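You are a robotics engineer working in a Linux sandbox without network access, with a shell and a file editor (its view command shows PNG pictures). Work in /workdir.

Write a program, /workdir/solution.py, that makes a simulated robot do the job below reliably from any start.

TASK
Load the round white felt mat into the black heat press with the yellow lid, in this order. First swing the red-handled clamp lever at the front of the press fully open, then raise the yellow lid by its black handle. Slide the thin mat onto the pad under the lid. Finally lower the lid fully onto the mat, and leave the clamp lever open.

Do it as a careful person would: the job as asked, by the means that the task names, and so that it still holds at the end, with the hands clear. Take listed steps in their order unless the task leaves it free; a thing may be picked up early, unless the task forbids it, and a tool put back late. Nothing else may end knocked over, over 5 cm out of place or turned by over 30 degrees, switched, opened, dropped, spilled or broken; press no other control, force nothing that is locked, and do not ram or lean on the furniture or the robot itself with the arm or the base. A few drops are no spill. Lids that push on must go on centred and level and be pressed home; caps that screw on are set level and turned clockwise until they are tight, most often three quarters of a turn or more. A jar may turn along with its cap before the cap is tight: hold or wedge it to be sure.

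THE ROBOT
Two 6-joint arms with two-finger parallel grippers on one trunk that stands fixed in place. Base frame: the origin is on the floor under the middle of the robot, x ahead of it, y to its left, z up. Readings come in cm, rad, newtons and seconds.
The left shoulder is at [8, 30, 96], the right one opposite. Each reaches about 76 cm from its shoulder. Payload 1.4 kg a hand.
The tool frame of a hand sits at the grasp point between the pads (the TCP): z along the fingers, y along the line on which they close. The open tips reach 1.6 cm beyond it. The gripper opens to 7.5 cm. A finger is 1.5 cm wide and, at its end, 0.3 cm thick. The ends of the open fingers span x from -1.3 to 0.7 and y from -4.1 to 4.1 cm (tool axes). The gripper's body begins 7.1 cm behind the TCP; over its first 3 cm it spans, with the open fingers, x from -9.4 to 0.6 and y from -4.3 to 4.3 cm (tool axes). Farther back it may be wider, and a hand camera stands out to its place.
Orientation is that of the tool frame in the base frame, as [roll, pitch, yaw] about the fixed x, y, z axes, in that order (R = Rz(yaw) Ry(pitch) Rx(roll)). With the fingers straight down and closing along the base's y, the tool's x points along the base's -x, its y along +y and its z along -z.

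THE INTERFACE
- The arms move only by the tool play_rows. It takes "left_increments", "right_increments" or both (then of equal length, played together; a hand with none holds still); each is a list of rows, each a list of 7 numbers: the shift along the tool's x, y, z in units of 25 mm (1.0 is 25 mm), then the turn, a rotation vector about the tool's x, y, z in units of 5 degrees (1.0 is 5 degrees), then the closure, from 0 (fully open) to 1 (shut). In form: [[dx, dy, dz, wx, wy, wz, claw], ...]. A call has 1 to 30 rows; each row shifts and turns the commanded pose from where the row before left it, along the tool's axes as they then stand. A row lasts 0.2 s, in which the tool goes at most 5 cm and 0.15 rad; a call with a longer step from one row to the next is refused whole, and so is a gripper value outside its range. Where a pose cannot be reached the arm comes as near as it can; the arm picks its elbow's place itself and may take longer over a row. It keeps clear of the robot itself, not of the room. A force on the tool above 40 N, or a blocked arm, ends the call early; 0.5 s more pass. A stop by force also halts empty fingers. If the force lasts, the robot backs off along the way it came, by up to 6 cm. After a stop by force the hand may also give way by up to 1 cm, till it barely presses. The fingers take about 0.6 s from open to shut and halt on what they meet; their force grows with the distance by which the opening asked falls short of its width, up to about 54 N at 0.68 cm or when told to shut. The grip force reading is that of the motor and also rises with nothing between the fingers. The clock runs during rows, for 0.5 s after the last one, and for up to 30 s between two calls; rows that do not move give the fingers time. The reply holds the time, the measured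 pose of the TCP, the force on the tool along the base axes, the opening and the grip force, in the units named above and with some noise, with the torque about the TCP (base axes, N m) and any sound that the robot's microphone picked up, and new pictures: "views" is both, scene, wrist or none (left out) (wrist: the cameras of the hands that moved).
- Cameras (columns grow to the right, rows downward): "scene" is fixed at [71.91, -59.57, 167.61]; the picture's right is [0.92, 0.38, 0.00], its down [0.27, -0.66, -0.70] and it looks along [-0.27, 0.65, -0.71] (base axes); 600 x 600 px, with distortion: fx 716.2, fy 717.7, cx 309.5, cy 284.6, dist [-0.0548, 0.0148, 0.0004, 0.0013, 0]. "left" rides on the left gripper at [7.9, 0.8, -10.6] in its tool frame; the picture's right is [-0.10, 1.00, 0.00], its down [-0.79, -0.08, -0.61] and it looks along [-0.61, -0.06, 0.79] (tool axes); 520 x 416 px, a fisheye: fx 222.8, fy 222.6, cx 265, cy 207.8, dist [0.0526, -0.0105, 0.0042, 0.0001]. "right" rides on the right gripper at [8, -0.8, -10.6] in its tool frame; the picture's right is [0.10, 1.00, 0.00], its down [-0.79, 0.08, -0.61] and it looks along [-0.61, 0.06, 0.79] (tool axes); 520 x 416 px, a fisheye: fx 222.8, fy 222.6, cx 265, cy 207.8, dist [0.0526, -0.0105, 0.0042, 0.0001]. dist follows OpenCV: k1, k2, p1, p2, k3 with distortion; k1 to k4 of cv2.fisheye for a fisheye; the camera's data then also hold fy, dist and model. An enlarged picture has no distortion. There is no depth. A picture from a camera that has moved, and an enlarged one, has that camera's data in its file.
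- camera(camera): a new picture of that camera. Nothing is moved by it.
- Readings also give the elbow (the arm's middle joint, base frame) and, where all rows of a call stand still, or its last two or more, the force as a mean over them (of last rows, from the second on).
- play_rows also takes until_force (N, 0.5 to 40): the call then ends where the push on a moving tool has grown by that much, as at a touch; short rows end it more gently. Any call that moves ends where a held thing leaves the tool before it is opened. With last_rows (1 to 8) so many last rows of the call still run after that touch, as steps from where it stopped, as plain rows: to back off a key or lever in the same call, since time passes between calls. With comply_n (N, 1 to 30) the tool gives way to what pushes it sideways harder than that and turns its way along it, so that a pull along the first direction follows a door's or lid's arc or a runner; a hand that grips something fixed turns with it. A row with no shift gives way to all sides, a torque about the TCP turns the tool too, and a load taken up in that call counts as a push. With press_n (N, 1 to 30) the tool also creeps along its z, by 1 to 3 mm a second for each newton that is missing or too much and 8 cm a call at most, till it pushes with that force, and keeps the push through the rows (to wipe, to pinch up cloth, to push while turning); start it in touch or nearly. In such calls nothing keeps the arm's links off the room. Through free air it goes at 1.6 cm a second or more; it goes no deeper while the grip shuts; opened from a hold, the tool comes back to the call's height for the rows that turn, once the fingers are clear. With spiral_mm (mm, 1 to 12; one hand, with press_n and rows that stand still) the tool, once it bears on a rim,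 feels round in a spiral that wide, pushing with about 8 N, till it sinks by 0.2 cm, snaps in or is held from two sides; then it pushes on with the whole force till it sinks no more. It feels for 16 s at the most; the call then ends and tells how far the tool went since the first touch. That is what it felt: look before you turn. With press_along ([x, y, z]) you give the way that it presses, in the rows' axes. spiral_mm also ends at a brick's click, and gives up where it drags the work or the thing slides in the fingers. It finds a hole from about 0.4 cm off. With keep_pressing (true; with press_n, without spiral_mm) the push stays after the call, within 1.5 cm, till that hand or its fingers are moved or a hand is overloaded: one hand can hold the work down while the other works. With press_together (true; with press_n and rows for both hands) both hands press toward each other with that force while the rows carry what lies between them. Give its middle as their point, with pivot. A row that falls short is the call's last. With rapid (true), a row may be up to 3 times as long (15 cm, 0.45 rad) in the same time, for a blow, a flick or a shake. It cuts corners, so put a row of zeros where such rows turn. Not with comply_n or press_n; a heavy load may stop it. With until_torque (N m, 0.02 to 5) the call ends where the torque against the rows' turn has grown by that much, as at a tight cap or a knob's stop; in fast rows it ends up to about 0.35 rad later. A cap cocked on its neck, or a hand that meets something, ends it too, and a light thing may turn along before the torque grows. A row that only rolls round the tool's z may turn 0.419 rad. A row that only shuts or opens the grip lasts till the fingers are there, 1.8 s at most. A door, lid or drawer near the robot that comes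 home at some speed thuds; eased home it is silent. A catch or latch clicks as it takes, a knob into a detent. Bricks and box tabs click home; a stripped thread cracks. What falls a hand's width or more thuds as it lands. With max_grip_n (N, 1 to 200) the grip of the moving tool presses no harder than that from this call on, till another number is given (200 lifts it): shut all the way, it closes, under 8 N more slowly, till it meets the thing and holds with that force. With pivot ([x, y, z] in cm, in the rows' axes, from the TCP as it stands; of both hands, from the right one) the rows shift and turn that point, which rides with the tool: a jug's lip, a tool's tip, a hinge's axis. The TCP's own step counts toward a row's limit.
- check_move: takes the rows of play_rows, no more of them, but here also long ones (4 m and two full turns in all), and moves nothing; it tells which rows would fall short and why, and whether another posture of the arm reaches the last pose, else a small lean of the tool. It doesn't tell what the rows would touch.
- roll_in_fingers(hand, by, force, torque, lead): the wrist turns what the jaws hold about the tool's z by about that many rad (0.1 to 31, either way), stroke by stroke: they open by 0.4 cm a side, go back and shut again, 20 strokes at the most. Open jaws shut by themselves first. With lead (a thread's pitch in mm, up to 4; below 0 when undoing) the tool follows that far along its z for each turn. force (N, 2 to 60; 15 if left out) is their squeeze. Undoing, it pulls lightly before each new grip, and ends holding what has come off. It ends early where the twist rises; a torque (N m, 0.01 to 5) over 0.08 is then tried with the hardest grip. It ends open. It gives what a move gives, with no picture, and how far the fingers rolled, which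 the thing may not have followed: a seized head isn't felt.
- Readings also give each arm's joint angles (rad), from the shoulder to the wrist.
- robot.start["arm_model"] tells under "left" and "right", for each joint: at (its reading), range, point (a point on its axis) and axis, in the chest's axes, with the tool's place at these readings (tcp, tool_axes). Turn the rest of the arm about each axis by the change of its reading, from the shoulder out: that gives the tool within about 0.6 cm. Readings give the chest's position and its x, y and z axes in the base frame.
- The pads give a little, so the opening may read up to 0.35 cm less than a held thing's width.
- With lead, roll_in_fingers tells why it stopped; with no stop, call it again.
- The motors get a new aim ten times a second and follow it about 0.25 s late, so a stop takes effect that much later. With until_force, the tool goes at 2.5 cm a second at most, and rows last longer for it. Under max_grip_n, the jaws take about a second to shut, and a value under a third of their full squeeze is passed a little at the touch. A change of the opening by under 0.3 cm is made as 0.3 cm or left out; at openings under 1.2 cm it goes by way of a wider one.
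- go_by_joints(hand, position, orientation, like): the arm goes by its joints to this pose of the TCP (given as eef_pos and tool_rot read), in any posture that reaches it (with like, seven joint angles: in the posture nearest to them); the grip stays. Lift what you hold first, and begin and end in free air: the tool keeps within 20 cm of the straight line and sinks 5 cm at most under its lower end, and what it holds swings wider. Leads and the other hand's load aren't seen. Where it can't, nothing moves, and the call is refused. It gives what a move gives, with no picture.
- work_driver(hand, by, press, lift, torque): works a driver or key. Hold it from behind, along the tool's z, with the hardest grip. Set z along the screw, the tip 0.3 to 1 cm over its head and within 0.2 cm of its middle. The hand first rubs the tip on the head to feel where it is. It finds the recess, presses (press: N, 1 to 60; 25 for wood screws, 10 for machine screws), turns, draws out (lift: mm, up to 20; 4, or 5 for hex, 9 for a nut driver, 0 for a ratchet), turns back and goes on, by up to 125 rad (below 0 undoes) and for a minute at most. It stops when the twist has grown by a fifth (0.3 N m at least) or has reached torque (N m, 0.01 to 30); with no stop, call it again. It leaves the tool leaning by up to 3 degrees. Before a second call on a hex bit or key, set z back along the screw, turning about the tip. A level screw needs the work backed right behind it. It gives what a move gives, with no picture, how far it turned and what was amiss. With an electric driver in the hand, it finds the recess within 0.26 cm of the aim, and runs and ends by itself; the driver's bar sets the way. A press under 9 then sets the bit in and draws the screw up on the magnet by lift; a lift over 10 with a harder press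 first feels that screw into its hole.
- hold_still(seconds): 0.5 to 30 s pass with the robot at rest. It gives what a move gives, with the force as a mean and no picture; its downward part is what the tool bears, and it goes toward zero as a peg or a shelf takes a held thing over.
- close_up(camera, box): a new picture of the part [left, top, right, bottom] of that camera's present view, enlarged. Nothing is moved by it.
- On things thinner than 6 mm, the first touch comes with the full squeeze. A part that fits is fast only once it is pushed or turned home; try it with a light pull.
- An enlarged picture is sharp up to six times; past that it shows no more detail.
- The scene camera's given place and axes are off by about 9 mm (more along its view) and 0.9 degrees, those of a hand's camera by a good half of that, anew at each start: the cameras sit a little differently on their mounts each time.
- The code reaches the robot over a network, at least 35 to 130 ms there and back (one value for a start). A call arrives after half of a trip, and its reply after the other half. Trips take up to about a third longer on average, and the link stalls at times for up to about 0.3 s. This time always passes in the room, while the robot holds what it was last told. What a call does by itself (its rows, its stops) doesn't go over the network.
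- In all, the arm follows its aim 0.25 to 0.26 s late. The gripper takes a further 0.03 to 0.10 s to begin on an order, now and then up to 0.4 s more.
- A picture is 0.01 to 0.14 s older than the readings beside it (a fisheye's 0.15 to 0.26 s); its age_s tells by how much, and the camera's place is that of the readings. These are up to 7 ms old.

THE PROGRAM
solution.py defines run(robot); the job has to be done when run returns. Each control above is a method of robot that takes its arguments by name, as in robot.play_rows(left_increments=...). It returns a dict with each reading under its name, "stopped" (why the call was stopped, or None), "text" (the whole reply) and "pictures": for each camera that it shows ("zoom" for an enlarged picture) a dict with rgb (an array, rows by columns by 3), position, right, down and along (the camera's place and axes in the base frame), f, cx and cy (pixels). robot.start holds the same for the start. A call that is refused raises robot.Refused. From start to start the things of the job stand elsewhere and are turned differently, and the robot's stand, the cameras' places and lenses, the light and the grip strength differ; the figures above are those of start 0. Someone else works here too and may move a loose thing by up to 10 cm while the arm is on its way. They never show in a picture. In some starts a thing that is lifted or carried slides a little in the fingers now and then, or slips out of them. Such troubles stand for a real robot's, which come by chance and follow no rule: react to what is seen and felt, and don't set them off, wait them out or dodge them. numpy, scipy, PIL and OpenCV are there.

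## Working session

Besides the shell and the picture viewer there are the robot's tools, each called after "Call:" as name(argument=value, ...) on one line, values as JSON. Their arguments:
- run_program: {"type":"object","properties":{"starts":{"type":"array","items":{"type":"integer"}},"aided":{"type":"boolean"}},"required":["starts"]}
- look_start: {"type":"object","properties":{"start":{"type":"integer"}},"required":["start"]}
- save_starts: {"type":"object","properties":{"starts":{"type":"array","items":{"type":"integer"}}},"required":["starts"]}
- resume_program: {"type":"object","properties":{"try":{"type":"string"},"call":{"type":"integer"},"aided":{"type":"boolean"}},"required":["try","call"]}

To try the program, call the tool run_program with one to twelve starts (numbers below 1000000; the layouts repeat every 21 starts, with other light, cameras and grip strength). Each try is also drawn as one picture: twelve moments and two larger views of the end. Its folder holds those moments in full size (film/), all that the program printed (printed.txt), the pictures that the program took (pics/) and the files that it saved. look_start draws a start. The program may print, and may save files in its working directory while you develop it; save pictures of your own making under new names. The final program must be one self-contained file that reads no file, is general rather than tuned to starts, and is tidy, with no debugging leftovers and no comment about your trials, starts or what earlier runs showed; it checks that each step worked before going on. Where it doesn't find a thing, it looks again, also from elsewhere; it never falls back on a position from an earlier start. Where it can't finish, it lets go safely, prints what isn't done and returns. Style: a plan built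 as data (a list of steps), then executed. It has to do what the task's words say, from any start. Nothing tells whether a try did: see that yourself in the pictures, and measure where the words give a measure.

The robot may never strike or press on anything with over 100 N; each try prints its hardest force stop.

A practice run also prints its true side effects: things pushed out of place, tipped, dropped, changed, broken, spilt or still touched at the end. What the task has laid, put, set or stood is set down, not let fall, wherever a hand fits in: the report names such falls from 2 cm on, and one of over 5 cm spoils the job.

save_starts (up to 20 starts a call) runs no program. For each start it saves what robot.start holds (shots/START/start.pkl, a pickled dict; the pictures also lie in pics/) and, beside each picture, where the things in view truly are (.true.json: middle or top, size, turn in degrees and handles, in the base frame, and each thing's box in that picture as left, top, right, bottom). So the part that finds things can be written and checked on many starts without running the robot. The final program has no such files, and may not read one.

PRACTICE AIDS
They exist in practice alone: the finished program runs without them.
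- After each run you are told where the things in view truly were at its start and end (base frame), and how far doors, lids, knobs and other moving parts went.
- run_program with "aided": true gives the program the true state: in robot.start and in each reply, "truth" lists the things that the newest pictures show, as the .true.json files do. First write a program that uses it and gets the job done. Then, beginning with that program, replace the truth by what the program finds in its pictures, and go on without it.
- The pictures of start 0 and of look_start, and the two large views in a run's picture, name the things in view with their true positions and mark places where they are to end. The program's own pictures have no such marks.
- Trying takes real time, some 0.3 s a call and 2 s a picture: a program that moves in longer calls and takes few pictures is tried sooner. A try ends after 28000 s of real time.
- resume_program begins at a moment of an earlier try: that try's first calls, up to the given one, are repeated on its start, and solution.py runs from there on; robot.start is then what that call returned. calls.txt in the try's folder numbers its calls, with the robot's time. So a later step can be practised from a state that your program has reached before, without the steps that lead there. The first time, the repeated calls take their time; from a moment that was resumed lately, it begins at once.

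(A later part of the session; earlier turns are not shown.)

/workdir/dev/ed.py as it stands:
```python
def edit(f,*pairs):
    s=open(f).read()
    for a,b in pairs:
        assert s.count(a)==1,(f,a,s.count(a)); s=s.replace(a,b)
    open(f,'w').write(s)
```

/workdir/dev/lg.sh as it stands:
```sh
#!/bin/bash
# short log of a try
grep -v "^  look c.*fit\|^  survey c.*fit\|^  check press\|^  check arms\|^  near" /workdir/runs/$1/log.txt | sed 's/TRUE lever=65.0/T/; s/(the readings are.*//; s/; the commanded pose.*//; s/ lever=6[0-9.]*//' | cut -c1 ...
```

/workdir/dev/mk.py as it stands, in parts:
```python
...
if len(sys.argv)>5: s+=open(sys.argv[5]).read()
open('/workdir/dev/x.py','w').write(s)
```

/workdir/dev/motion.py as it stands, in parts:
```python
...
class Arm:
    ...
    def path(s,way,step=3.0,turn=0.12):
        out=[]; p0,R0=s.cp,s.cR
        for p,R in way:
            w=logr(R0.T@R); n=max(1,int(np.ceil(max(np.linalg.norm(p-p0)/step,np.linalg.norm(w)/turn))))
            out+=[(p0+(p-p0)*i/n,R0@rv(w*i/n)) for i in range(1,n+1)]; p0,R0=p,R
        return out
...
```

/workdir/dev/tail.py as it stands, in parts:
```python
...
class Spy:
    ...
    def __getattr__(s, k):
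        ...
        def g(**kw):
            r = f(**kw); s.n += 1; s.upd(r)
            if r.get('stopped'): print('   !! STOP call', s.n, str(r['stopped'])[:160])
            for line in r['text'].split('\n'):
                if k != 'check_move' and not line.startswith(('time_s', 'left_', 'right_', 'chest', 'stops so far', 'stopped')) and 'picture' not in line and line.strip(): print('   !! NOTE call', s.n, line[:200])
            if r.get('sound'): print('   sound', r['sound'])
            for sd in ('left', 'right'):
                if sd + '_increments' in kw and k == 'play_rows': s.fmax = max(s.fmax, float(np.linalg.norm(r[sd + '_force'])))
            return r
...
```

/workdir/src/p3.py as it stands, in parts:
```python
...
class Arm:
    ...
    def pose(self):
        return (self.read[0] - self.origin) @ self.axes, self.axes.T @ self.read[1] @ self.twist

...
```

```bash
cd /workdir; for s in 8 9; do echo == $s; dev/lg.sh 036_start$s | grep -v "fingers c.*(5.2\|moment"; done
```

```text
== 8
find the press and the table's edge
   !! NOTE call 3 right joints allow a turn about the tool's z of: [2.269, -2.269]
   !! NOTE call 4 left joints allow a turn about the tool's z of: [2.269, -2.269]
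   !! NOTE call 5 taken
   !! NOTE call 6 taken
   !! NOTE call 7 taken
  -> c7 t=11.2 Fmax=3 lid=0.0 held=None
   !! NOTE call 8 taken
   !! NOTE call 9 taken
  check lever_is_open False lid=0.0 lever=51.8 TRUE lever=-0.0 lid=-0.0 mat=[-7.  26.9  0.1] tilt=0
open the clamp lever
   !! NOTE call 10 right joints allow a turn about the tool's z of: [2.793, -1.396]
   !! NOTE call 11 taken
   !! NOTE call 12 right joints allow a turn about the tool's z of: [2.793, -1.396]
   !! NOTE call 13 right joints allow a turn about the tool's z of: [2.793, -1.396]
   !! NOTE call 14 right joints allow a turn about the tool's z of: [2.793, -1.396]
   !! NOTE call 15 right joints allow a turn about the tool's z of: [2.793, -1.396]
   !! NOTE call 16 right joints allow a turn about the tool's z of: [2.793, -1.396]
   !! NOTE call 17 right joints allow a turn about the tool's z of: [2.618, -1.396]
   !! NOTE call 18 right joints allow a turn about the tool's z of: [2.618, -1.396]
   !! NOTE call 19 right joints allow a turn about the tool's z of: [2.618, -1.396]
   !! NOTE call 20 right joints allow a turn about the tool's z of: [2.618, -1.396]
   !! NOTE call 21 right joints allow a turn about the tool's z of: [2.618, -1.396]
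   !! NOTE call 22 right joints allow a turn about the tool's z of: [2.618, -1.396]
  fingers c22 (0, 15) gap 0.0 at [-23.95  -0.02  12.42]
trouble: the lever is not in the fingers
   !! NOTE call 23 right joints allow a turn about the tool's z of: [2.618, -1.396]
   !! NOTE call 24 right joints allow a turn about the tool's z of: [2.618, -1.396]
  check open_lever False lid=0.0 lever=51.8 TRUE lever=-0.0 lid=-0.0 mat=[-7.  26.9  0.1] tilt=0
   !! NOTE call 25 taken
   !! NOTE call 26 taken
   !! NOTE call 27 right joints allow a turn about the tool's z of: [2.443, -1.571]
   !! NOTE call 28 taken
   !! NOTE call 29 taken
  check lever_is_open False lid=0.0 lever=0.0 TRUE lever=-0.0 lid=-0.0 mat=[-7.  26.9  0.1] tilt=0
open the clamp lever
   !! NOTE call 30 right joints allow a turn about the tool's z of: [2.618, -1.396]
   !! NOTE call 31 taken
   !! NOTE call 32 right joints allow a turn about the tool's z of: [2.618, -1.396]
   !! NOTE call 33 right joints allow a turn about the tool's z of: [2.618, -1.571]
   !! NOTE call 34 right joints allow a turn about the tool's z of: [2.618, -1.571]
   !! NOTE call 35 right joints allow a turn about the tool's z of: [2.618, -1.571]
   !! NOTE call 36 right joints allow a turn about the tool's z of: [2.618, -1.571]
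  fingers c36 (0, 15) gap 2.0 at [-15.24  -0.06  18.5 ]
   !! NOTE call 37 right joints allow a turn about the tool's z of: [2.618, -1.396]
   !! NOTE call 38 right joints allow a turn about the tool's z of: [2.618, -1.396]
   !! NOTE call 39 right joints allow a turn about the tool's z of: [2.618, -1.396]
   !! NOTE call 40 right joints allow a turn about the tool's z of: [2.793, -1.396]
  -> c40 t=65.3 Fmax=13 lid=0.0 held=None
   !! NOTE call 41 taken
   !! NOTE call 42 taken
  check lever_is_open True lid=0.0 TRUE lever=62.7 lid=-0.0 mat=[-7.  26.9  0.1] tilt=0
   !! NOTE call 43 taken
  check lid_is_up False lid=0.0 TRUE lever=62.7 lid=-0.0 mat=[-7.  26.9  0.1] tilt=0
raise the lid
  stroke right (-60,0) [ 0. 29.]
   !! NOTE call 44 right joints allow a turn about the tool's z of: [2.094, -1.92]
   !! NOTE call 45 taken
   !! NOTE call 46 right joints allow a turn about the tool's z of: [1.92, -1.92]
   !! NOTE call 47 right joints allow a turn about the tool's z of: [1.92, -1.92]
   !! NOTE call 48 right joints allow a turn about the tool's z of: [1.92, -1.92]
   !! NOTE call 49 right joints allow a turn about the tool's z of: [1.92, -1.92]
   !! NOTE call 50 right joints allow a turn about the tool's z of: [1.92, -1.92]
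   !! NOTE call 51 right joints allow a turn about the tool's z of: [1.92, -1.92]
   !! NOTE call 52 right joints allow a turn about the tool's z of: [1.92, -1.92]
   !! NOTE call 53 right joints allow a turn about the tool's z of: [1.92, -1.92]
  fingers c53 (0,) gap 2.07 at [-7.55  6.04 13.43]
   !! NOTE call 54 right joints allow a turn about the tool's z of: [2.269, -1.745]
   !! NOTE call 55 right joints allow a turn about the tool's z of: [2.094, -1.92]
   !! NOTE call 56 right joints allow a turn about the tool's z of: [2.094, -1.92]
   !! NOTE call 57 right joints allow a turn about the tool's z of: [1.92, -2.094]
  -> c57 t=89.5 Fmax=26 lid=27.1 held=None
   !! NOTE call 58 taken
  check lid_is_up False lid=25.5 TRUE lever=63.0 lid=25.4 mat=[-7.  26.9  0.1] tilt=0
raise the lid
  stroke right (-60,-15) [25.5  39.43]
   !! NOTE call 59 right joints allow a turn about the tool's z of: [2.443, -1.571]
   !! NOTE call 60 taken
   !! NOTE call 61 right joints allow a turn about the tool's z of: [2.443, -1.571]
   !! NOTE call 62 right joints allow a turn about the tool's z of: [2.443, -1.571]
   !! NOTE call 63 right joints allow a turn about the tool's z of: [2.443, -1.571]
   !! NOTE call 64 right joints allow a turn about the tool's z of: [2.443, -1.571]
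   !! NOTE call 65 right joints allow a turn about the tool's z of: [2.443, -1.571]
   !! NOTE call 66 right joints allow a turn about the tool's z of: [2.443, -1.571]
   !! NOTE call 67 right joints allow a turn about the tool's z of: [2.443, -1.571]
   !! NOTE call 68 right joints allow a turn about the tool's z of: [2.443, -1.571]
  fingers c68 (0,) gap 2.16 at [-4.51  6.63 23.4 ]
   !! NOTE call 69 right joints allow a turn about the tool's z of: [2.618, -1.396]
   !! NOTE call 70 right joints allow a turn about the tool's z of: [2.443, -1.571]
   !! NOTE call 71 right joints allow a turn about the tool's z of: [2.443, -1.571]
   !! NOTE call 72 right joints allow a turn about the tool's z of: [2.443, -1.571]
  -> c72 t=108.6 Fmax=31 lid=36.4 held=None
   !! NOTE call 73 taken
  check lid_is_up False lid=34.0 TRUE lever=63.2 lid=34.3 mat=[-7.  26.9  0.1] tilt=0
raise the lid
  stroke left (-60,-15) [34.01 58.  ]
   !! NOTE call 74 right joints allow a turn about the tool's z of: [2.269, -2.094]
   !! NOTE call 75 right joints allow a turn about the tool's z of: [2.269, -2.269]
   !! NOTE call 76 left joints allow a turn about the tool's z of: [2.443, -1.396]
   !! NOTE call 77 taken
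  look c77 l [-5.4 11.2 26.5](-57,4) None org [71.1 -4.3 79.6] tw [-0.4  2.1 -0.7]
   !! NOTE call 78 left joints allow a turn about the tool's z of: [2.443, -1.396]
   !! NOTE call 79 taken
   !! NOTE call 80 left joints allow a turn about the tool's z of: [2.443, -1.396]
   !! NOTE call 81 left joints allow a turn about the tool's z of: [2.443, -1.396]
   !! NOTE call 82 left joints allow a turn about the tool's z of: [2.443, -1.396]
   !! NOTE call 83 left joints allow a turn about the tool's z of: [2.443, -1.396]
   !! NOTE call 84 left joints allow a turn about the tool's z of: [2.443, -1.396]
   !! NOTE call 85 left joints allow a turn about the tool's z of: [2.443, -1.396]
   !! NOTE call 86 left joints allow a turn about the tool's z of: [2.443, -1.396]
   !! NOTE call 87 left joints allow a turn about the tool's z of: [2.443, -1.396]
   !! NOTE call 88 left joints allow a turn about the tool's z of: [2.443, -1.396]
   !! NOTE call 89 left joints allow a turn about the tool's z of: [2.443, -1.396]
   !! NOTE call 90 left joints allow a turn about the tool's z of: [2.443, -1.396]
  fingers c90 (0,) gap 2.09 at [-3.32  6.32 26.56]
   !! STOP call 91 stopped in row 16 (left hand): the arm was blocked
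   !! NOTE call 91 left joints allow a turn about the tool's z of: [2.793, -1.047]
   !! NOTE call 93 left joints allow a turn about the tool's z of: [2.793, -1.222]
   !! NOTE call 94 left joints allow a turn about the tool's z of: [2.793, -1.222]
   !! NOTE call 95 left joints allow a turn about the tool's z of: [2.793, -1.222]
  -> c95 t=145.1 Fmax=14 lid=52.9 held=None
   !! NOTE call 96 taken
  check lid_is_up True lid=54.3 TRUE lever=63.6 lid=54.4 mat=[-7.  26.9  0.1] tilt=0
   !! NOTE call 97 taken
   !! NOTE call 98 taken
  mat [-6.77 26.55  0.3 ] TRUE lid=54.4 mat=[-7.  26.9  0.1] tilt=0
draw the mat to the table's edge
   !! NOTE call 99 left joints allow a turn about the tool's z of: [3.491, -0.698]
   !! NOTE call 100 taken
   !! NOTE call 101 left joints allow a turn about the tool's z of: [3.491, -0.698]
   !! NOTE call 102 left joints allow a turn about the tool's z of: [3.491, -0.698]
   !! NOTE call 103 taken
   !! NOTE call 104 left joints allow a turn about the tool's z of: [3.491, -0.698]
   !! NOTE call 105 left joints allow a turn about the tool's z of: [3.491, -0.698]
   !! NOTE call 106 left joints allow a turn about the tool's z of: [3.491, -0.698]
   !! NOTE call 107 left joints allow a turn about the tool's z of: [3.491, -0.698]
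   !! NOTE call 108 left joints allow a turn about the tool's z of: [3.491, -0.698]
   !! NOTE call 109 left joints allow a turn about the tool's z of: [3.491, -0.698]
   !! NOTE call 110 taken
   !! NOTE call 111 left joints allow a turn about the tool's z of: [3.491, -0.698]
   !! NOTE call 112 left joints allow a turn about the tool's z of: [3.665, -0.349]
   !! NOTE call 113 left joints allow a turn about the tool's z of: [3.665, -0.349]
   !! NOTE call 114 left joints allow a turn about the tool's z of: [3.665, -0.349]
   !! NOTE call 115 left joints allow a turn about the tool's z of: [3.665, -0.349]
  wiped to [-18.3  24.5   0.9] for [-18.7  23.9   0.3]
   !! NOTE call 116 left joints allow a turn about the tool's z of: [1.396, -0.349]
  -> c116 t=174.2 Fmax=10 lid=54.3 held=None
   !! NOTE call 117 taken
  mat [-17.61  23.88   0.3 ] TRUE lid=54.4 mat=[-17.4  23.6   0.1] tilt=0
take the mat
   !! NOTE call 118 left joints allow a turn about the tool's z of: [2.443, -2.094]
   !! NOTE call 119 left joints allow a turn about the tool's z of: [2.269, -2.269]
   !! NOTE call 120 right joints allow a turn about the tool's z of: [2.967, -1.222]
   !! NOTE call 121 taken
   !! NOTE call 122 right joints allow a turn about the tool's z of: [2.967, -1.222]
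   !! NOTE call 123 right joints allow a turn about the tool's z of: [2.967, -1.222]
   !! NOTE call 124 right joints allow a turn about the tool's z of: [2.967, -1.222]
   !! NOTE call 125 right joints allow a turn about the tool's z of: [2.967, -1.222]
   !! NOTE call 126 right joints allow a turn about the tool's z of: [2.967, -1.222]
   !! NOTE call 127 taken
   !! NOTE call 128 right joints allow a turn about the tool's z of: [3.142, -1.047]
   !! NOTE call 129 right joints allow a turn about the tool's z of: [3.142, -1.047]
   !! NOTE call 130 right joints allow a turn about the tool's z of: [3.142, -1.047]
   !! NOTE call 131 right joints allow a turn about the tool's z of: [3.142, -1.047]
   !! NOTE call 132 right joints allow a turn about the tool's z of: [3.142, -1.047]
   !! NOTE call 133 right joints allow a turn about the tool's z of: [3.142, -1.047]
  fingers c133 (0, 12.0) gap 2.6 at [-23.48  26.66   0.71]
   !! NOTE call 134 right joints allow a turn about the tool's z of: [3.142, -1.047]
   !! NOTE call 135 right joints allow a turn about the tool's z of: [3.142, -1.047]
  fingers c135 (0,) gap 0.21 at [-16.67  27.09  12.41]
  -> c135 t=207.4 Fmax=6 lid=54.3 held=[-2.  0.  8.]
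lay the mat on the pad
   !! NOTE call 136 right joints allow a turn about the tool's z of: [3.491, -0.524]
   !! NOTE call 137 taken
   !! NOTE call 138 taken
   !! NOTE call 139 right joints allow a turn about the tool's z of: [3.316, -0.698]
   !! NOTE call 140 right joints allow a turn about the tool's z of: [3.316, -0.698]
   !! NOTE call 141 taken
   !! NOTE call 142 right joints allow a turn about the tool's z of: [3.142, -0.873]
   !! NOTE call 143 right joints allow a turn about the tool's z of: [3.142, -0.873]
   !! NOTE call 144 right joints allow a turn about the tool's z of: [3.142, -0.873]
  fingers c144 (2.2,) gap 2.21 at [-7.18 12.86 10.88]
   !! NOTE call 145 right joints allow a turn about the tool's z of: [3.142, -0.873]
   !! NOTE call 146 right joints allow a turn about the tool's z of: [3.142, -0.873]
  -> c146 t=223.4 Fmax=8 lid=54.3 held=None
   !! NOTE call 147 taken
  mat [-1.94  7.39  7.5 ] TRUE lid=54.3 mat=[-1.7  7.1  7.3] tilt=0
slide the mat to the middle of the pad
  nudge right (-50,36) [-1.6 18.1  6.6] [-1.8 11.3  6.6] outside
   !! NOTE call 148 right joints allow a turn about the tool's z of: [1.396, -2.793]
   !! NOTE call 149 taken
   !! NOTE call 150 right joints allow a turn about the tool's z of: [1.396, -2.793]
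   !! NOTE call 151 right joints allow a turn about the tool's z of: [1.396, -2.793]
   !! NOTE call 152 right joints allow a turn about the tool's z of: [1.396, -2.618]
   !! NOTE call 153 right joints allow a turn about the tool's z of: [1.396, -2.618]
   !! NOTE call 154 right joints allow a turn about the tool's z of: [1.571, -2.618]
   !! NOTE call 155 right joints allow a turn about the tool's z of: [1.571, -2.618]
   !! NOTE call 156 right joints allow a turn about the tool's z of: [1.571, -2.618]
   !! NOTE call 157 right joints allow a turn about the tool's z of: [1.571, -2.618]
   !! NOTE call 158 right joints allow a turn about the tool's z of: [1.396, -2.618]
  -> c158 t=240.4 Fmax=15 lid=54.3 held=None
   !! NOTE call 159 taken
  mat [-2.51  2.65  7.5 ] TRUE lid=54.1 mat=[-2.4  2.1  7.3] tilt=0
slide the mat to the middle of the pad
  nudge right (-70,36) [-9.   9.9  7.2] [-6.2  6.7  7.2] pad
   !! NOTE call 160 right joints allow a turn about the tool's z of: [1.047, -2.967]
   !! NOTE call 161 taken
   !! NOTE call 162 right joints allow a turn about the tool's z of: [1.047, -2.967]
   !! NOTE call 163 right joints allow a turn about the tool's z of: [1.047, -2.967]
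   !! NOTE call 164 right joints allow a turn about the tool's z of: [1.047, -2.967]
   !! NOTE call 165 right joints allow a turn about the tool's z of: [1.047, -2.967]
   !! NOTE call 166 right joints allow a turn about the tool's z of: [1.047, -2.967]
   !! NOTE call 167 right joints allow a turn about the tool's z of: [1.222, -2.967]
   !! NOTE call 168 right joints allow a turn about the tool's z of: [1.222, -2.967]
   !! NOTE call 169 right joints allow a turn about the tool's z of: [1.222, -2.967]
   !! NOTE call 170 right joints allow a turn about the tool's z of: [1.222, -2.967]
   !! NOTE call 171 right joints allow a turn about the tool's z of: [1.222, -2.967]
   !! NOTE call 172 right joints allow a turn about the tool's z of: [1.222, -2.967]
   !! NOTE call 173 right joints allow a turn about the tool's z of: [1.222, -0.524]
   !! NOTE call 174 right joints allow a turn about the tool's z of: [1.222, -0.349]
   !! NOTE call 175 right joints allow a turn about the tool's z of: [1.222, -0.349]
  wiped to [-6.3  6.7  8.4] for [-6.2  6.7  7.2]
< truncated lines 225-344 >
...nts allow a turn about the tool's z of: [1.222, -1.92]
   !! NOTE call 49 right joints allow a turn about the tool's z of: [1.222, -1.92]
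   !! NOTE call 50 right joints allow a turn about the tool's z of: [1.222, -1.92]
  fingers c50 (0,) gap 2.04 at [-7.4   6.19 13.18]
   !! NOTE call 51 right joints allow a turn about the tool's z of: [2.269, -1.745]
   !! NOTE call 52 right joints allow a turn about the tool's z of: [2.094, -1.92]
   !! NOTE call 53 right joints allow a turn about the tool's z of: [2.094, -1.92]
   !! NOTE call 54 right joints allow a turn about the tool's z of: [1.92, -2.269]
  -> c54 t=91.9 Fmax=30 lid=51.4 held=None
   !! NOTE call 55 taken
  check lid_is_up False lid=49.1 T lid=49.8 mat=[-2.9 25.8  0.1] tilt=0
raise the lid
  stroke right (-60,-10) [49.07 58.  ]
   !! NOTE call 56 right joints allow a turn about the tool's z of: [2.443, -1.745]
   !! NOTE call 57 taken
   !! NOTE call 58 right joints allow a turn about the tool's z of: [2.443, -1.745]
   !! NOTE call 59 right joints allow a turn about the tool's z of: [2.269, -1.745]
   !! NOTE call 60 right joints allow a turn about the tool's z of: [2.269, -1.745]
   !! NOTE call 61 right joints allow a turn about the tool's z of: [2.269, -1.745]
   !! NOTE call 62 right joints allow a turn about the tool's z of: [2.443, -1.745]
   !! NOTE call 63 right joints allow a turn about the tool's z of: [2.443, -1.571]
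   !! NOTE call 64 right joints allow a turn about the tool's z of: [2.443, -1.571]
   !! NOTE call 65 right joints allow a turn about the tool's z of: [2.443, -1.571]
   !! NOTE call 66 right joints allow a turn about the tool's z of: [2.443, -1.571]
   !! NOTE call 67 right joints allow a turn about the tool's z of: [2.443, -1.571]
  fingers c67 (0,) gap 2.16 at [ 1.24  6.51 29.59]
   !! NOTE call 68 right joints allow a turn about the tool's z of: [2.618, -1.571]
   !! NOTE call 69 right joints allow a turn about the tool's z of: [2.443, -1.745]
   !! NOTE call 70 right joints allow a turn about the tool's z of: [2.443, -1.745]
   !! NOTE call 71 right joints allow a turn about the tool's z of: [2.269, -1.92]
  -> c71 t=110.6 Fmax=28 lid=55.9 held=None
   !! NOTE call 72 taken
  check lid_is_up True lid=54.7 T lid=55.8 mat=[-2.9 25.8  0.1] tilt=0
   !! NOTE call 73 taken
   !! NOTE call 74 taken
   !! NOTE call 75 right joints allow a turn about the tool's z of: [2.967, -1.396]
   !! NOTE call 76 right joints allow a turn about the tool's z of: [3.142, -1.222]
   !! NOTE call 77 taken
  mat [-2.77 26.02  0.3 ] T lid=55.8 mat=[-2.9 25.8  0.1] tilt=0
draw the mat to the table's edge
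   !! NOTE call 78 right joints allow a turn about the tool's z of: [2.094, -2.094]
   !! NOTE call 79 taken
   !! NOTE call 80 right joints allow a turn about the tool's z of: [2.094, -2.094]
   !! NOTE call 81 right joints allow a turn about the tool's z of: [2.094, -2.094]
   !! NOTE call 82 right joints allow a turn about the tool's z of: [2.094, -2.094]
   !! NOTE call 83 right joints allow a turn about the tool's z of: [2.094, -2.094]
   !! NOTE call 84 right joints allow a turn about the tool's z of: [2.094, -2.094]
   !! NOTE call 85 right joints allow a turn about the tool's z of: [2.094, -2.094]
   !! NOTE call 86 right joints allow a turn about the tool's z of: [2.094, -2.094]
   !! NOTE call 87 taken
   !! NOTE call 88 right joints allow a turn about the tool's z of: [2.094, -2.094]
   !! NOTE call 89 right joints allow a turn about the tool's z of: [2.094, -2.094]
   !! NOTE call 90 right joints allow a turn about the tool's z of: [2.269, -2.094]
   !! NOTE call 91 right joints allow a turn about the tool's z of: [2.094, -2.094]
  wiped to [-18.6  24.1   1.4] for [-18.5  23.9   0.3]
   !! NOTE call 92 right joints allow a turn about the tool's z of: [2.094, -2.094]
  -> c92 t=145.2 Fmax=7 lid=54.7 held=None
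   !! NOTE call 93 taken
  mat [-16.96  24.41   0.3 ] T lid=55.8 mat=[-16.9  24.4   0.1] tilt=0
take the mat
   !! NOTE call 94 right joints allow a turn about the tool's z of: [2.269, -2.094]
   !! NOTE call 95 taken
   !! NOTE call 96 right joints allow a turn about the tool's z of: [2.269, -2.094]
   !! NOTE call 97 right joints allow a turn about the tool's z of: [2.269, -1.92]
   !! NOTE call 98 right joints allow a turn about the tool's z of: [2.269, -1.92]
   !! NOTE call 99 right joints allow a turn about the tool's z of: [1.222, -1.047]
   !! NOTE call 100 right joints allow a turn about the tool's z of: [1.047, -1.047]
   !! NOTE call 101 taken
   !! NOTE call 102 right joints allow a turn about the tool's z of: [0.524, -1.047]
   !! NOTE call 103 right joints allow a turn about the tool's z of: [0.524, -1.047]
   !! NOTE call 104 right joints allow a turn about the tool's z of: [0.524, -1.222]
   !! NOTE call 105 right joints allow a turn about the tool's z of: [0.524, -1.222]
  fingers c105 (0, 12.0) gap 2.8 at [-23.41  27.3    0.83]
   !! NOTE call 106 right joints allow a turn about the tool's z of: [2.793, -1.571]
   !! NOTE call 107 right joints allow a turn about the tool's z of: [2.793, -1.571]
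  fingers c107 (0,) gap 0.22 at [-16.21  28.11  11.66]
  -> c107 t=165.8 Fmax=4 lid=54.7 held=[-2.  0.  8.]
lay the mat on the pad
   !! NOTE call 108 right joints allow a turn about the tool's z of: [2.967, -0.698]
   !! NOTE call 109 right joints allow a turn about the tool's z of: [2.967, -0.698]
   !! NOTE call 110 right joints allow a turn about the tool's z of: [2.967, -0.698]
   !! NOTE call 111 right joints allow a turn about the tool's z of: [2.967, -0.698]
   !! NOTE call 112 right joints allow a turn about the tool's z of: [2.967, -0.698]
   !! NOTE call 113 taken
   !! NOTE call 114 taken
   !! NOTE call 115 right joints allow a turn about the tool's z of: [3.316, -0.873]
   !! NOTE call 116 right joints allow a turn about the tool's z of: [3.316, -0.873]
   !! NOTE call 117 taken
   !! NOTE call 118 right joints allow a turn about the tool's z of: [3.142, -1.047]
   !! NOTE call 119 right joints allow a turn about the tool's z of: [3.142, -1.047]
   !! NOTE call 120 right joints allow a turn about the tool's z of: [3.142, -1.047]
   !! NOTE call 121 right joints allow a turn about the tool's z of: [3.142, -1.047]
  fingers c121 (2.2,) gap 2.21 at [-7.23 12.49 12.46]
   !! NOTE call 122 right joints allow a turn about the tool's z of: [3.142, -1.047]
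   !! NOTE call 123 right joints allow a turn about the tool's z of: [2.967, -1.222]
  -> c123 t=184.2 Fmax=5 lid=54.7 held=None
   !! NOTE call 124 taken
  mat [-2.01  7.65  7.5 ] T lid=55.6 mat=[-1.8  7.5  7.3] tilt=0
slide the mat to the middle of the pad
  nudge right (-70,36) [-2.4 18.3  6.6] [-2.1 11.4  6.6] outside
   !! NOTE call 125 right joints allow a turn about the tool's z of: [0.524, -3.491]
   !! NOTE call 126 taken
   !! NOTE call 127 right joints allow a turn about the tool's z of: [0.524, -3.491]
   !! NOTE call 128 right joints allow a turn about the tool's z of: [0.524, -3.491]
   !! NOTE call 129 right joints allow a turn about the tool's z of: [0.698, -3.316]
   !! NOTE call 130 right joints allow a turn about the tool's z of: [0.698, -3.316]
   !! NOTE call 131 right joints allow a turn about the tool's z of: [1.047, -3.142]
   !! NOTE call 132 right joints allow a turn about the tool's z of: [1.047, -3.142]
   !! NOTE call 133 right joints allow a turn about the tool's z of: [1.047, -3.142]
   !! NOTE call 134 right joints allow a turn about the tool's z of: [1.047, -3.142]
   !! NOTE call 135 right joints allow a turn about the tool's z of: [1.047, -3.142]
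   !! NOTE call 136 right joints allow a turn about the tool's z of: [1.047, -3.142]
   !! NOTE call 137 right joints allow a turn about the tool's z of: [0.873, -3.316]
  -> c137 t=200.9 Fmax=7 lid=54.7 held=None
   !! NOTE call 138 taken
  mat [-1.58  2.47  7.5 ] T lid=55.4 mat=[-1.5  2.3  7.3] tilt=0
slide the mat to the middle of the pad
  nudge right (-70,36) [-0.5 13.1  6.6] [-0.6 11.4  6.6] outside
   !! NOTE call 139 right joints allow a turn about the tool's z of: [0.873, -3.316]
   !! NOTE call 140 taken
   !! NOTE call 141 right joints allow a turn about the tool's z of: [0.873, -3.316]
   !! NOTE call 142 right joints allow a turn about the tool's z of: [0.873, -3.316]
   !! NOTE call 143 right joints allow a turn about the tool's z of: [1.047, -3.142]
   !! NOTE call 144 right joints allow a turn about the tool's z of: [1.047, -3.142]
   !! NOTE call 145 right joints allow a turn about the tool's z of: [1.047, -3.142]
   !! NOTE call 146 right joints allow a turn about the tool's z of: [1.047, -3.142]
   !! NOTE call 147 right joints allow a turn about the tool's z of: [1.047, -3.142]
   !! NOTE call 148 right joints allow a turn about the tool's z of: [1.047, -3.142]
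   !! NOTE call 149 right joints allow a turn about the tool's z of: [0.873, -3.316]
  -> c149 t=211.6 Fmax=5 lid=54.7 held=None
   !! NOTE call 150 taken
  mat [-1.53  2.49  7.5 ] T lid=55.4 mat=[-1.4  2.2  7.3] tilt=0
slide the mat to the middle of the pad
  nudge right (-70,36) [-0.4 13.1  6.6] [-0.6 11.4  6.6] outside
   !! NOTE call 151 right joints allow a turn about the tool's z of: [0.873, -3.316]
   !! NOTE call 152 taken
   !! NOTE call 153 right joints allow a turn about the tool's z of: [0.873, -3.316]
   !! NOTE call 154 right joints allow a turn about the tool's z of: [1.047, -3.142]
   !! NOTE call 155 right joints allow a turn about the tool's z of: [1.047, -3.142]
   !! NOTE call 156 right joints allow a turn about the tool's z of: [1.047, -3.142]
   !! NOTE call 157 right joints allow a turn about the tool's z of: [1.047, -3.142]
   !! NOTE call 158 right joints allow a turn about the tool's z of: [1.047, -3.142]
   !! NOTE call 159 right joints allow a turn about the tool's z of: [1.047, -3.142]
   !! NOTE call 160 right joints allow a turn about the tool's z of: [1.047, -3.142]
   !! NOTE call 161 right joints allow a turn about the tool's z of: [1.047, -3.142]
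   !! NOTE call 162 right joints allow a turn about the tool's z of: [0.873, -3.316]
  -> c162 t=222.9 Fmax=9 lid=54.7 held=None
   !! NOTE call 163 taken
  mat [-1.56  2.58  7.5 ] T lid=55.3 mat=[-1.4  2.   7.3] tilt=0
slide the mat to the middle of the pad
  nudge right (-60,36) [ 1.  13.   6.6] [ 0.6 11.2  6.6] outside
   !! NOTE call 164 right joints allow a turn about the tool's z of: [1.222, -2.967]
   !! NOTE call 165 taken
   !! NOTE call 166 right joints allow a turn about the tool's z of: [1.222, -2.967]
   !! NOTE call 167 right joints allow a turn about the tool's z of: [1.222, -2.793]
   !! NOTE call 168 right joints allow a turn about the tool's z of: [1.222, -2.793]
   !! NOTE call 169 right joints allow a turn about the tool's z of: [1.396, -2.793]
   !! NOTE call 170 right joints allow a turn about the tool's z of: [1.396, -2.793]
   !! NOTE call 171 right joints allow a turn about the tool's z of: [1.396, -2.793]
   !! NOTE call 172 right joints allow a turn about the tool's z of: [1.396, -2.793]
   !! NOTE call 173 right joints allow a turn about the tool's z of: [1.222, -2.967]
  -> c173 t=233.1 Fmax=8 lid=54.7 held=None
   !! NOTE call 174 taken
  mat [-1.45  2.45  7.5 ] T lid=55.3 mat=[-1.4  2.   7.3] tilt=0
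slide the mat to the middle of the pad
  nudge right (-70,36) [-7.4 10.1  7.2] [-5.3  7.4  7.2] pad
   !! NOTE call 175 right joints allow a turn about the tool's z of: [0.873, -3.316]
   !! NOTE call 176 taken
   !! NOTE call 177 right joints allow a turn about the tool's z of: [1.047, -3.316]
   !! NOTE call 178 right joints allow a turn about the tool's z of: [0.873, -3.316]
   !! NOTE call 179 right joints allow a turn about the tool's z of: [1.047, -2.967]
   !! NOTE call 180 right joints allow a turn about the tool's z of: [1.047, -3.142]
   !! NOTE call 181 right joints allow a turn about the tool's z of: [1.047, -3.142]
   !! NOTE call 182 right joints allow a turn about the tool's z of: [1.222, -2.967]
   !! NOTE call 183 right joints allow a turn about the tool's z of: [1.222, -2.967]
   !! NOTE call 184 right joints allow a turn about the tool's z of: [1.222, -2.967]
  wiped to [-5.9  7.5  8. ] for [-5.3  7.4  7.2]
   !! NOTE call 185 right joints allow a turn about the tool's z of: [1.047, -3.142]
  -> c185 t=246.3 Fmax=6 lid=54.7 held=None
   !! NOTE call 186 taken
  mat [-0.01  0.53  7.5 ] T lid=55.1 mat=[0.  0.4 7.3] tilt=0
   !! NOTE call 187 taken
  check lid_is_down False lid=54.1 T lid=55.1 mat=[0.  0.4 7.3] tilt=0
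lower the lid
  stroke right (-60,0) [54.06  2.46]
   !! NOTE call 188 right joints allow a turn about the tool's z of: [2.094, -2.094]
   !! NOTE call 189 taken
   !! NOTE call 190 right joints allow a turn about the tool's z of: [2.094, -2.094]
   !! NOTE call 191 right joints allow a turn about the tool's z of: [2.269, -1.92]
   !! NOTE call 192 right joints allow a turn about the tool's z of: [2.269, -1.92]
   !! NOTE call 193 right joints allow a turn about the tool's z of: [2.269, -1.92]
   !! NOTE call 194 right joints allow a turn about the tool's z of: [2.269, -1.92]
   !! NOTE call 195 right joints allow a turn about the tool's z of: [2.269, -1.92]
  fingers c195 (0,) gap 2.04 at [ 2.52  6.14 30.15]
   !! NOTE call 196 right joints allow a turn about the tool's z of: [2.094, -1.92]
   !! NOTE call 197 right joints allow a turn about the tool's z of: [1.92, -1.92]
   !! NOTE call 198 right joints allow a turn about the tool's z of: [1.92, -1.92]
   !! NOTE call 199 right joints allow a turn about the tool's z of: [1.745, -1.92]
  -> c199 t=266.9 Fmax=7 lid=1.0 held=None
   !! NOTE call 200 taken
  check lid_is_down False lid=3.6 T lid=4.1 mat=[0.  0.4 7.3] tilt=0
lower the lid
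  stroke right (-60,0) [3.6 0. ]
   !! NOTE call 201 right joints allow a turn about the tool's z of: [2.094, -1.92]
   !! NOTE call 202 taken
   !! NOTE call 203 right joints allow a turn about the tool's z of: [2.094, -1.92]
   !! NOTE call 204 right joints allow a turn about the tool's z of: [2.094, -1.92]
   !! NOTE call 205 right joints allow a turn about the tool's z of: [2.094, -1.92]
   !! NOTE call 206 right joints allow a turn about the tool's z of: [2.094, -1.92]
  fingers c206 (0,) gap 2.07 at [-7.35  6.06 14.79]
   !! NOTE call 207 right joints allow a turn about the tool's z of: [1.571, -1.92]
   !! NOTE call 208 right joints allow a turn about the tool's z of: [1.571, -1.92]
   !! NOTE call 209 right joints allow a turn about the tool's z of: [1.222, -1.92]
   !! NOTE call 210 right joints allow a turn about the tool's z of: [1.222, -1.92]
   !! NOTE call 211 right joints allow a turn about the tool's z of: [1.047, -1.92]
  -> c211 t=279.7 Fmax=12 lid=0.0 held=None
   !! NOTE call 212 taken
  check lid_is_down True lid=0.0 T lid=0.2 mat=[0.  0.4 7.3] tilt=0
take the hands away
   !! NOTE call 213 right joints allow a turn about the tool's z of: [2.269, -2.269]
  -> c213 t=286.1 Fmax=4 lid=0.0 held=None
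done: the mat lies on the pad, the lid is down and the clamp lever is open
```

```bash
cd /workdir && python3 - <<'EOF'
import sys; sys.path.insert(0,'/workdir/dev')
from ed import edit
edit('dev/tail.py',("and 'picture' not in line and line.strip()","and 'picture' not in line and 'joints allow' not in line and line.strip() not in ('', 'taken')"))
EOF
cat > dev/lg.sh <<'EOF'
#!/bin/bash
# short log of a try
grep -v "joints allow\|NOTE call.* taken\|^  look c.*fit\|^  survey c.*fit\|^  check press\|^  check arms\|^  near\|fingers c.*(5.2\|moment" /workdir/runs/$1/log.txt | sed 's/TRUE lever=65.0/T/; s/(the readings are.*//; s/; the commanded pose.*//; s/ tilt=0//' | cut -c1-150
EOF
dev/lg.sh 036_start9 | head -16; grep -h "check lever" runs/03[16]_*/log.txt | cut -c1-70; grep -h "STOP\|NOTE" runs/036_*/log.txt | grep -v "joints allow\|taken" | cut -c1-150; grep -h "edge \[" runs/036_*/log.txt
```

```text
find the press and the table's edge
  -> c7 t=13.9 Fmax=5 lid=0.0 held=None
  check lever_is_open False lid=0.0 lever=0.0 TRUE lever=-0.0 lid=-0.0 mat=[-2.9 25.8  0.1]
open the clamp lever
  fingers c18 (0, 15) gap 1.99 at [-15.26   0.22  18.85]
   !! STOP call 19 stopped in row 9 (right hand): the held thing left the tool
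trouble: the right arm met something
  check open_lever False lid=0.0 lever=0.0 TRUE lever=6.0 lid=-0.0 mat=[-2.9 25.8  0.1]
  check lever_is_open False lid=0.0 lever=4.1 TRUE lever=6.0 lid=-0.0 mat=[-2.9 25.8  0.1]
open the clamp lever
  fingers c36 (0, 15) gap 1.99 at [-16.32  -0.12  18.82]
  -> c40 t=66.1 Fmax=8 lid=0.0 held=None
  check lever_is_open True lid=0.0 lever=65.0 T lid=-0.0 mat=[-2.9 25.8  0.1]
  check lid_is_up False lid=0.0 lever=65.0 T lid=-0.0 mat=[-2.9 25.8  0.1]
raise the lid
  stroke right (-60,0) [ 0.   53.17]
  check lever_is_open False lid=0.0 lever=1.0 TRUE lever=-0.0 lid=-0.0
  check lever_is_open True lid=0.0 lever=65.0 TRUE lever=65.0 lid=-0.0
  check lever_is_open False lid=0.0 lever=0.0 TRUE lever=-0.0 lid=-0.0
  check lever_is_open True lid=0.0 lever=65.0 TRUE lever=65.0 lid=-0.0
  check lever_is_open False lid=0.0 lever=0.0 TRUE lever=-0.0 lid=-0.0
  check lever_is_open True lid=0.0 lever=65.0 TRUE lever=65.0 lid=-0.0
  check lever_is_open False lid=0.0 lever=0.0 TRUE lever=-0.0 lid=-0.0
  check lever_is_open True lid=0.0 lever=65.0 TRUE lever=65.0 lid=-0.0
  check lever_is_open False lid=0.0 lever=0.6 TRUE lever=-0.0 lid=-0.0
  check lever_is_open True lid=0.0 lever=64.1 TRUE lever=65.0 lid=-0.0
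  check lever_is_open False lid=0.0 lever=0.4 TRUE lever=-0.0 lid=-0.0
  check lever_is_open True lid=0.0 lever=64.8 TRUE lever=63.3 lid=-0.0
  check lever_is_open False lid=0.0 lever=0.6 TRUE lever=-0.0 lid=-0.0
  check lever_is_open True lid=0.0 lever=65.0 TRUE lever=65.0 lid=-0.0
  check lever_is_open False lid=0.0 lever=0.8 TRUE lever=-0.0 lid=-0.0
  check lever_is_open True lid=0.0 lever=63.7 TRUE lever=65.0 lid=-0.0
  check lever_is_open False lid=0.0 lever=51.8 TRUE lever=-0.0 lid=-0.
  check lever_is_open False lid=0.0 lever=0.0 TRUE lever=-0.0 lid=-0.0
  check lever_is_open True lid=0.0 lever=63.2 TRUE lever=62.7 lid=-0.0
  check lever_is_open False lid=0.0 lever=0.0 TRUE lever=-0.0 lid=-0.0
  check lever_is_open False lid=0.0 lever=4.1 TRUE lever=6.0 lid=-0.0 
  check lever_is_open True lid=0.0 lever=65.0 TRUE lever=65.0 lid=-0.0
   !! STOP call 108 stopped in row 1 (right hand): the force on the tool passed its limit at 40 N (the readings are from after the stop); the commande
   !! NOTE call 165 heard: thud
   !! STOP call 34 stopped in row 18 (right hand): the force on the tool passed its limit at 40 N (the readings are from after the stop); the commande
   !! STOP call 49 stopped in row 13 (right hand): the force on the tool passed its limit at 40 N (the readings are from after the stop); the commande
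   !! STOP call 65 stopped in row 17 (left hand): the arm was blocked; the commanded pose is now the measured one
   !! NOTE call 175 heard: thud
   !! STOP call 176 stopped in row 10 (left hand): the arm was blocked; the commanded pose is now the measured one
   !! STOP call 77 stopped in row 16 (left hand): the arm was blocked; the commanded pose is now the measured one
   !! STOP call 93 stopped in row 11 (left hand): the arm was blocked; the commanded pose is now the measured one
   !! NOTE call 240 heard: thud
   !! STOP call 81 stopped in row 13 (left hand): the arm was blocked; the commanded pose is now the measured one
   !! NOTE call 184 heard: thud
   !! STOP call 91 stopped in row 16 (left hand): the arm was blocked; the commanded pose is now the measured one
   !! NOTE call 207 heard: thud
   !! STOP call 208 stopped in row 10 (left hand): the arm was blocked; the commanded pose is now the measured one
   !! STOP call 19 stopped in row 9 (right hand): the held thing left the tool; the commanded pose is now the measured one
```

```bash
cd /workdir && grep -v "joints allow\|NOTE call.* taken" runs/036_start10/log.txt | grep -B9 -A8 "STOP call 108" | cut -c1-200; sed -n 104,113p runs/036_start10/calls.txt; dev/lg.sh 036_start17 | sed -n 8,30p
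```

```text
  look c90 r [-11.   17.6  13.9](-51,18) fit 0.86 0.95 0.00 lid 56.3 lever 64.1 org [ 51.7 -52.8  80.1] tw [-0.2  0.4 -0.7]
  fingers c95 (2.2,) gap 2.22 at [-6.84 12.76 12.46]
  -> c97 t=145.9 Fmax=5 lid=56.2 held=None
  look c98 r [-9.3 16.8 14.4](-65,19) fit 0.83 0.84 0.00 lid 56.0 lever 64.1 org [ 51.7 -52.8  80. ] tw [-0.2  0.4 -0.6]
  mat [-1.91  7.78  7.5 ] TRUE lever=65.0 lid=56.0 mat=[-1.8  7.6  7.3] tilt=0
slide the mat to the middle of the pad
  nudge right (-70,36) [-1.5 18.5  6.6] [-1.8 11.4  6.6] outside
  look c100 r [-3.3 23.2 14.1](-72,34) fit 0.76 0.75 0.57 lid 56.2 lever 64.1 org [ 51.9 -52.9  80.1] tw [ 1.3 -0.8 -0.7]
  near [-1.91  8.19  7.5 ] TRUE lever=65.0 lid=56.0 mat=[-1.8  7.6  7.3] tilt=0
   !! STOP call 108 stopped in row 1 (right hand): the force on the tool passed its limit at 40 N (the readings are from after the stop); the commanded pose is now the measured one
  -> c112 t=165.1 Fmax=9 lid=56.2 held=None
  look c113 r [-3.6 17.2 12.8](-71,37) fit 0.67 0.50 0.45 lid 55.9 lever 64.1 org [ 51.9 -52.9  80.4] tw [ 1.8 -0.  -0.1]
  mat [-2.17  1.76  7.5 ] TRUE lever=65.0 lid=55.8 mat=[-2.   1.3  7.3] tilt=0
slide the mat to the middle of the pad
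  nudge right (-70,36) [-9.6  8.   7.2] [-7.   5.8  7.2] pad
  look c115 r [-11.2  13.1  14.6](-70,36) fit 0.82 0.98 0.52 lid 56.0 lever 64.2 org [ 51.8 -53.3  80.3] tw [ 1.6  0.5 -0.2]
  near [-2.16  1.59  7.5 ] TRUE lever=65.0 lid=55.8 mat=[-2.   1.3  7.3] tilt=0
  wiped to [-7.5  5.9  8. ] for [-7.   5.8  7.2]
104 155.4 s play_rows
105 158.3 s play_rows
106 159.1 s play_rows
107 159.8 s play_rows
108 161.0 s play_rows
109 161.8 s go_by_joints
110 162.6 s play_rows
111 163.5 s play_rows
112 165.1 s play_rows
113 165.1 s camera
  check lid_is_up False lid=0.0 lever=64.8 TRUE lever=63.3 lid=-0.0 mat=[-11.9  24.7   0.1]
raise the lid
  stroke right (-60,0) [ 0. 29.]
  fingers c33 (0,) gap 2.08 at [-7.48  5.96 13.33]
   !! STOP call 34 stopped in row 18 (right hand): the force on the tool passed its limit at 40 N 
  -> c38 t=62.1 Fmax=12 lid=23.1 held=None
  check lid_is_up False lid=22.3 lever=64.8 TRUE lever=63.6 lid=22.4 mat=[-11.9  24.7   0.1]
raise the lid
  stroke right (-60,-15) [22.3  38.96]
  fingers c48 (0,) gap 2.18 at [-5.28  6.62 21.99]
   !! STOP call 49 stopped in row 13 (right hand): the force on the tool passed its limit at 40 N 
  -> c53 t=80.8 Fmax=11 lid=33.2 held=None
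  check lid_is_up False lid=33.7 lever=64.8 TRUE lever=63.9 lid=33.8 mat=[-11.9  24.7   0.1]
raise the lid
  stroke left (-60,0) [33.7 58. ]
  fingers c64 (0,) gap 2.05 at [-2.89  6.14 24.95]
   !! STOP call 65 stopped in row 17 (left hand): the arm was blocked
  -> c69 t=110.5 Fmax=11 lid=56.6 held=None
  check lid_is_up True lid=56.6 lever=64.8 TRUE lever=64.2 lid=56.8 mat=[-11.9  24.7   0.1]
  mat [-11.98  24.63   0.3 ] TRUE lever=64.2 lid=56.8 mat=[-11.9  24.7   0.1]
draw the mat to the table's edge
  wiped to [-18.9  24.5   1.1] for [-19.1  23.9   0.3]
  -> c85 t=133.3 Fmax=8 lid=56.6 held=None
```

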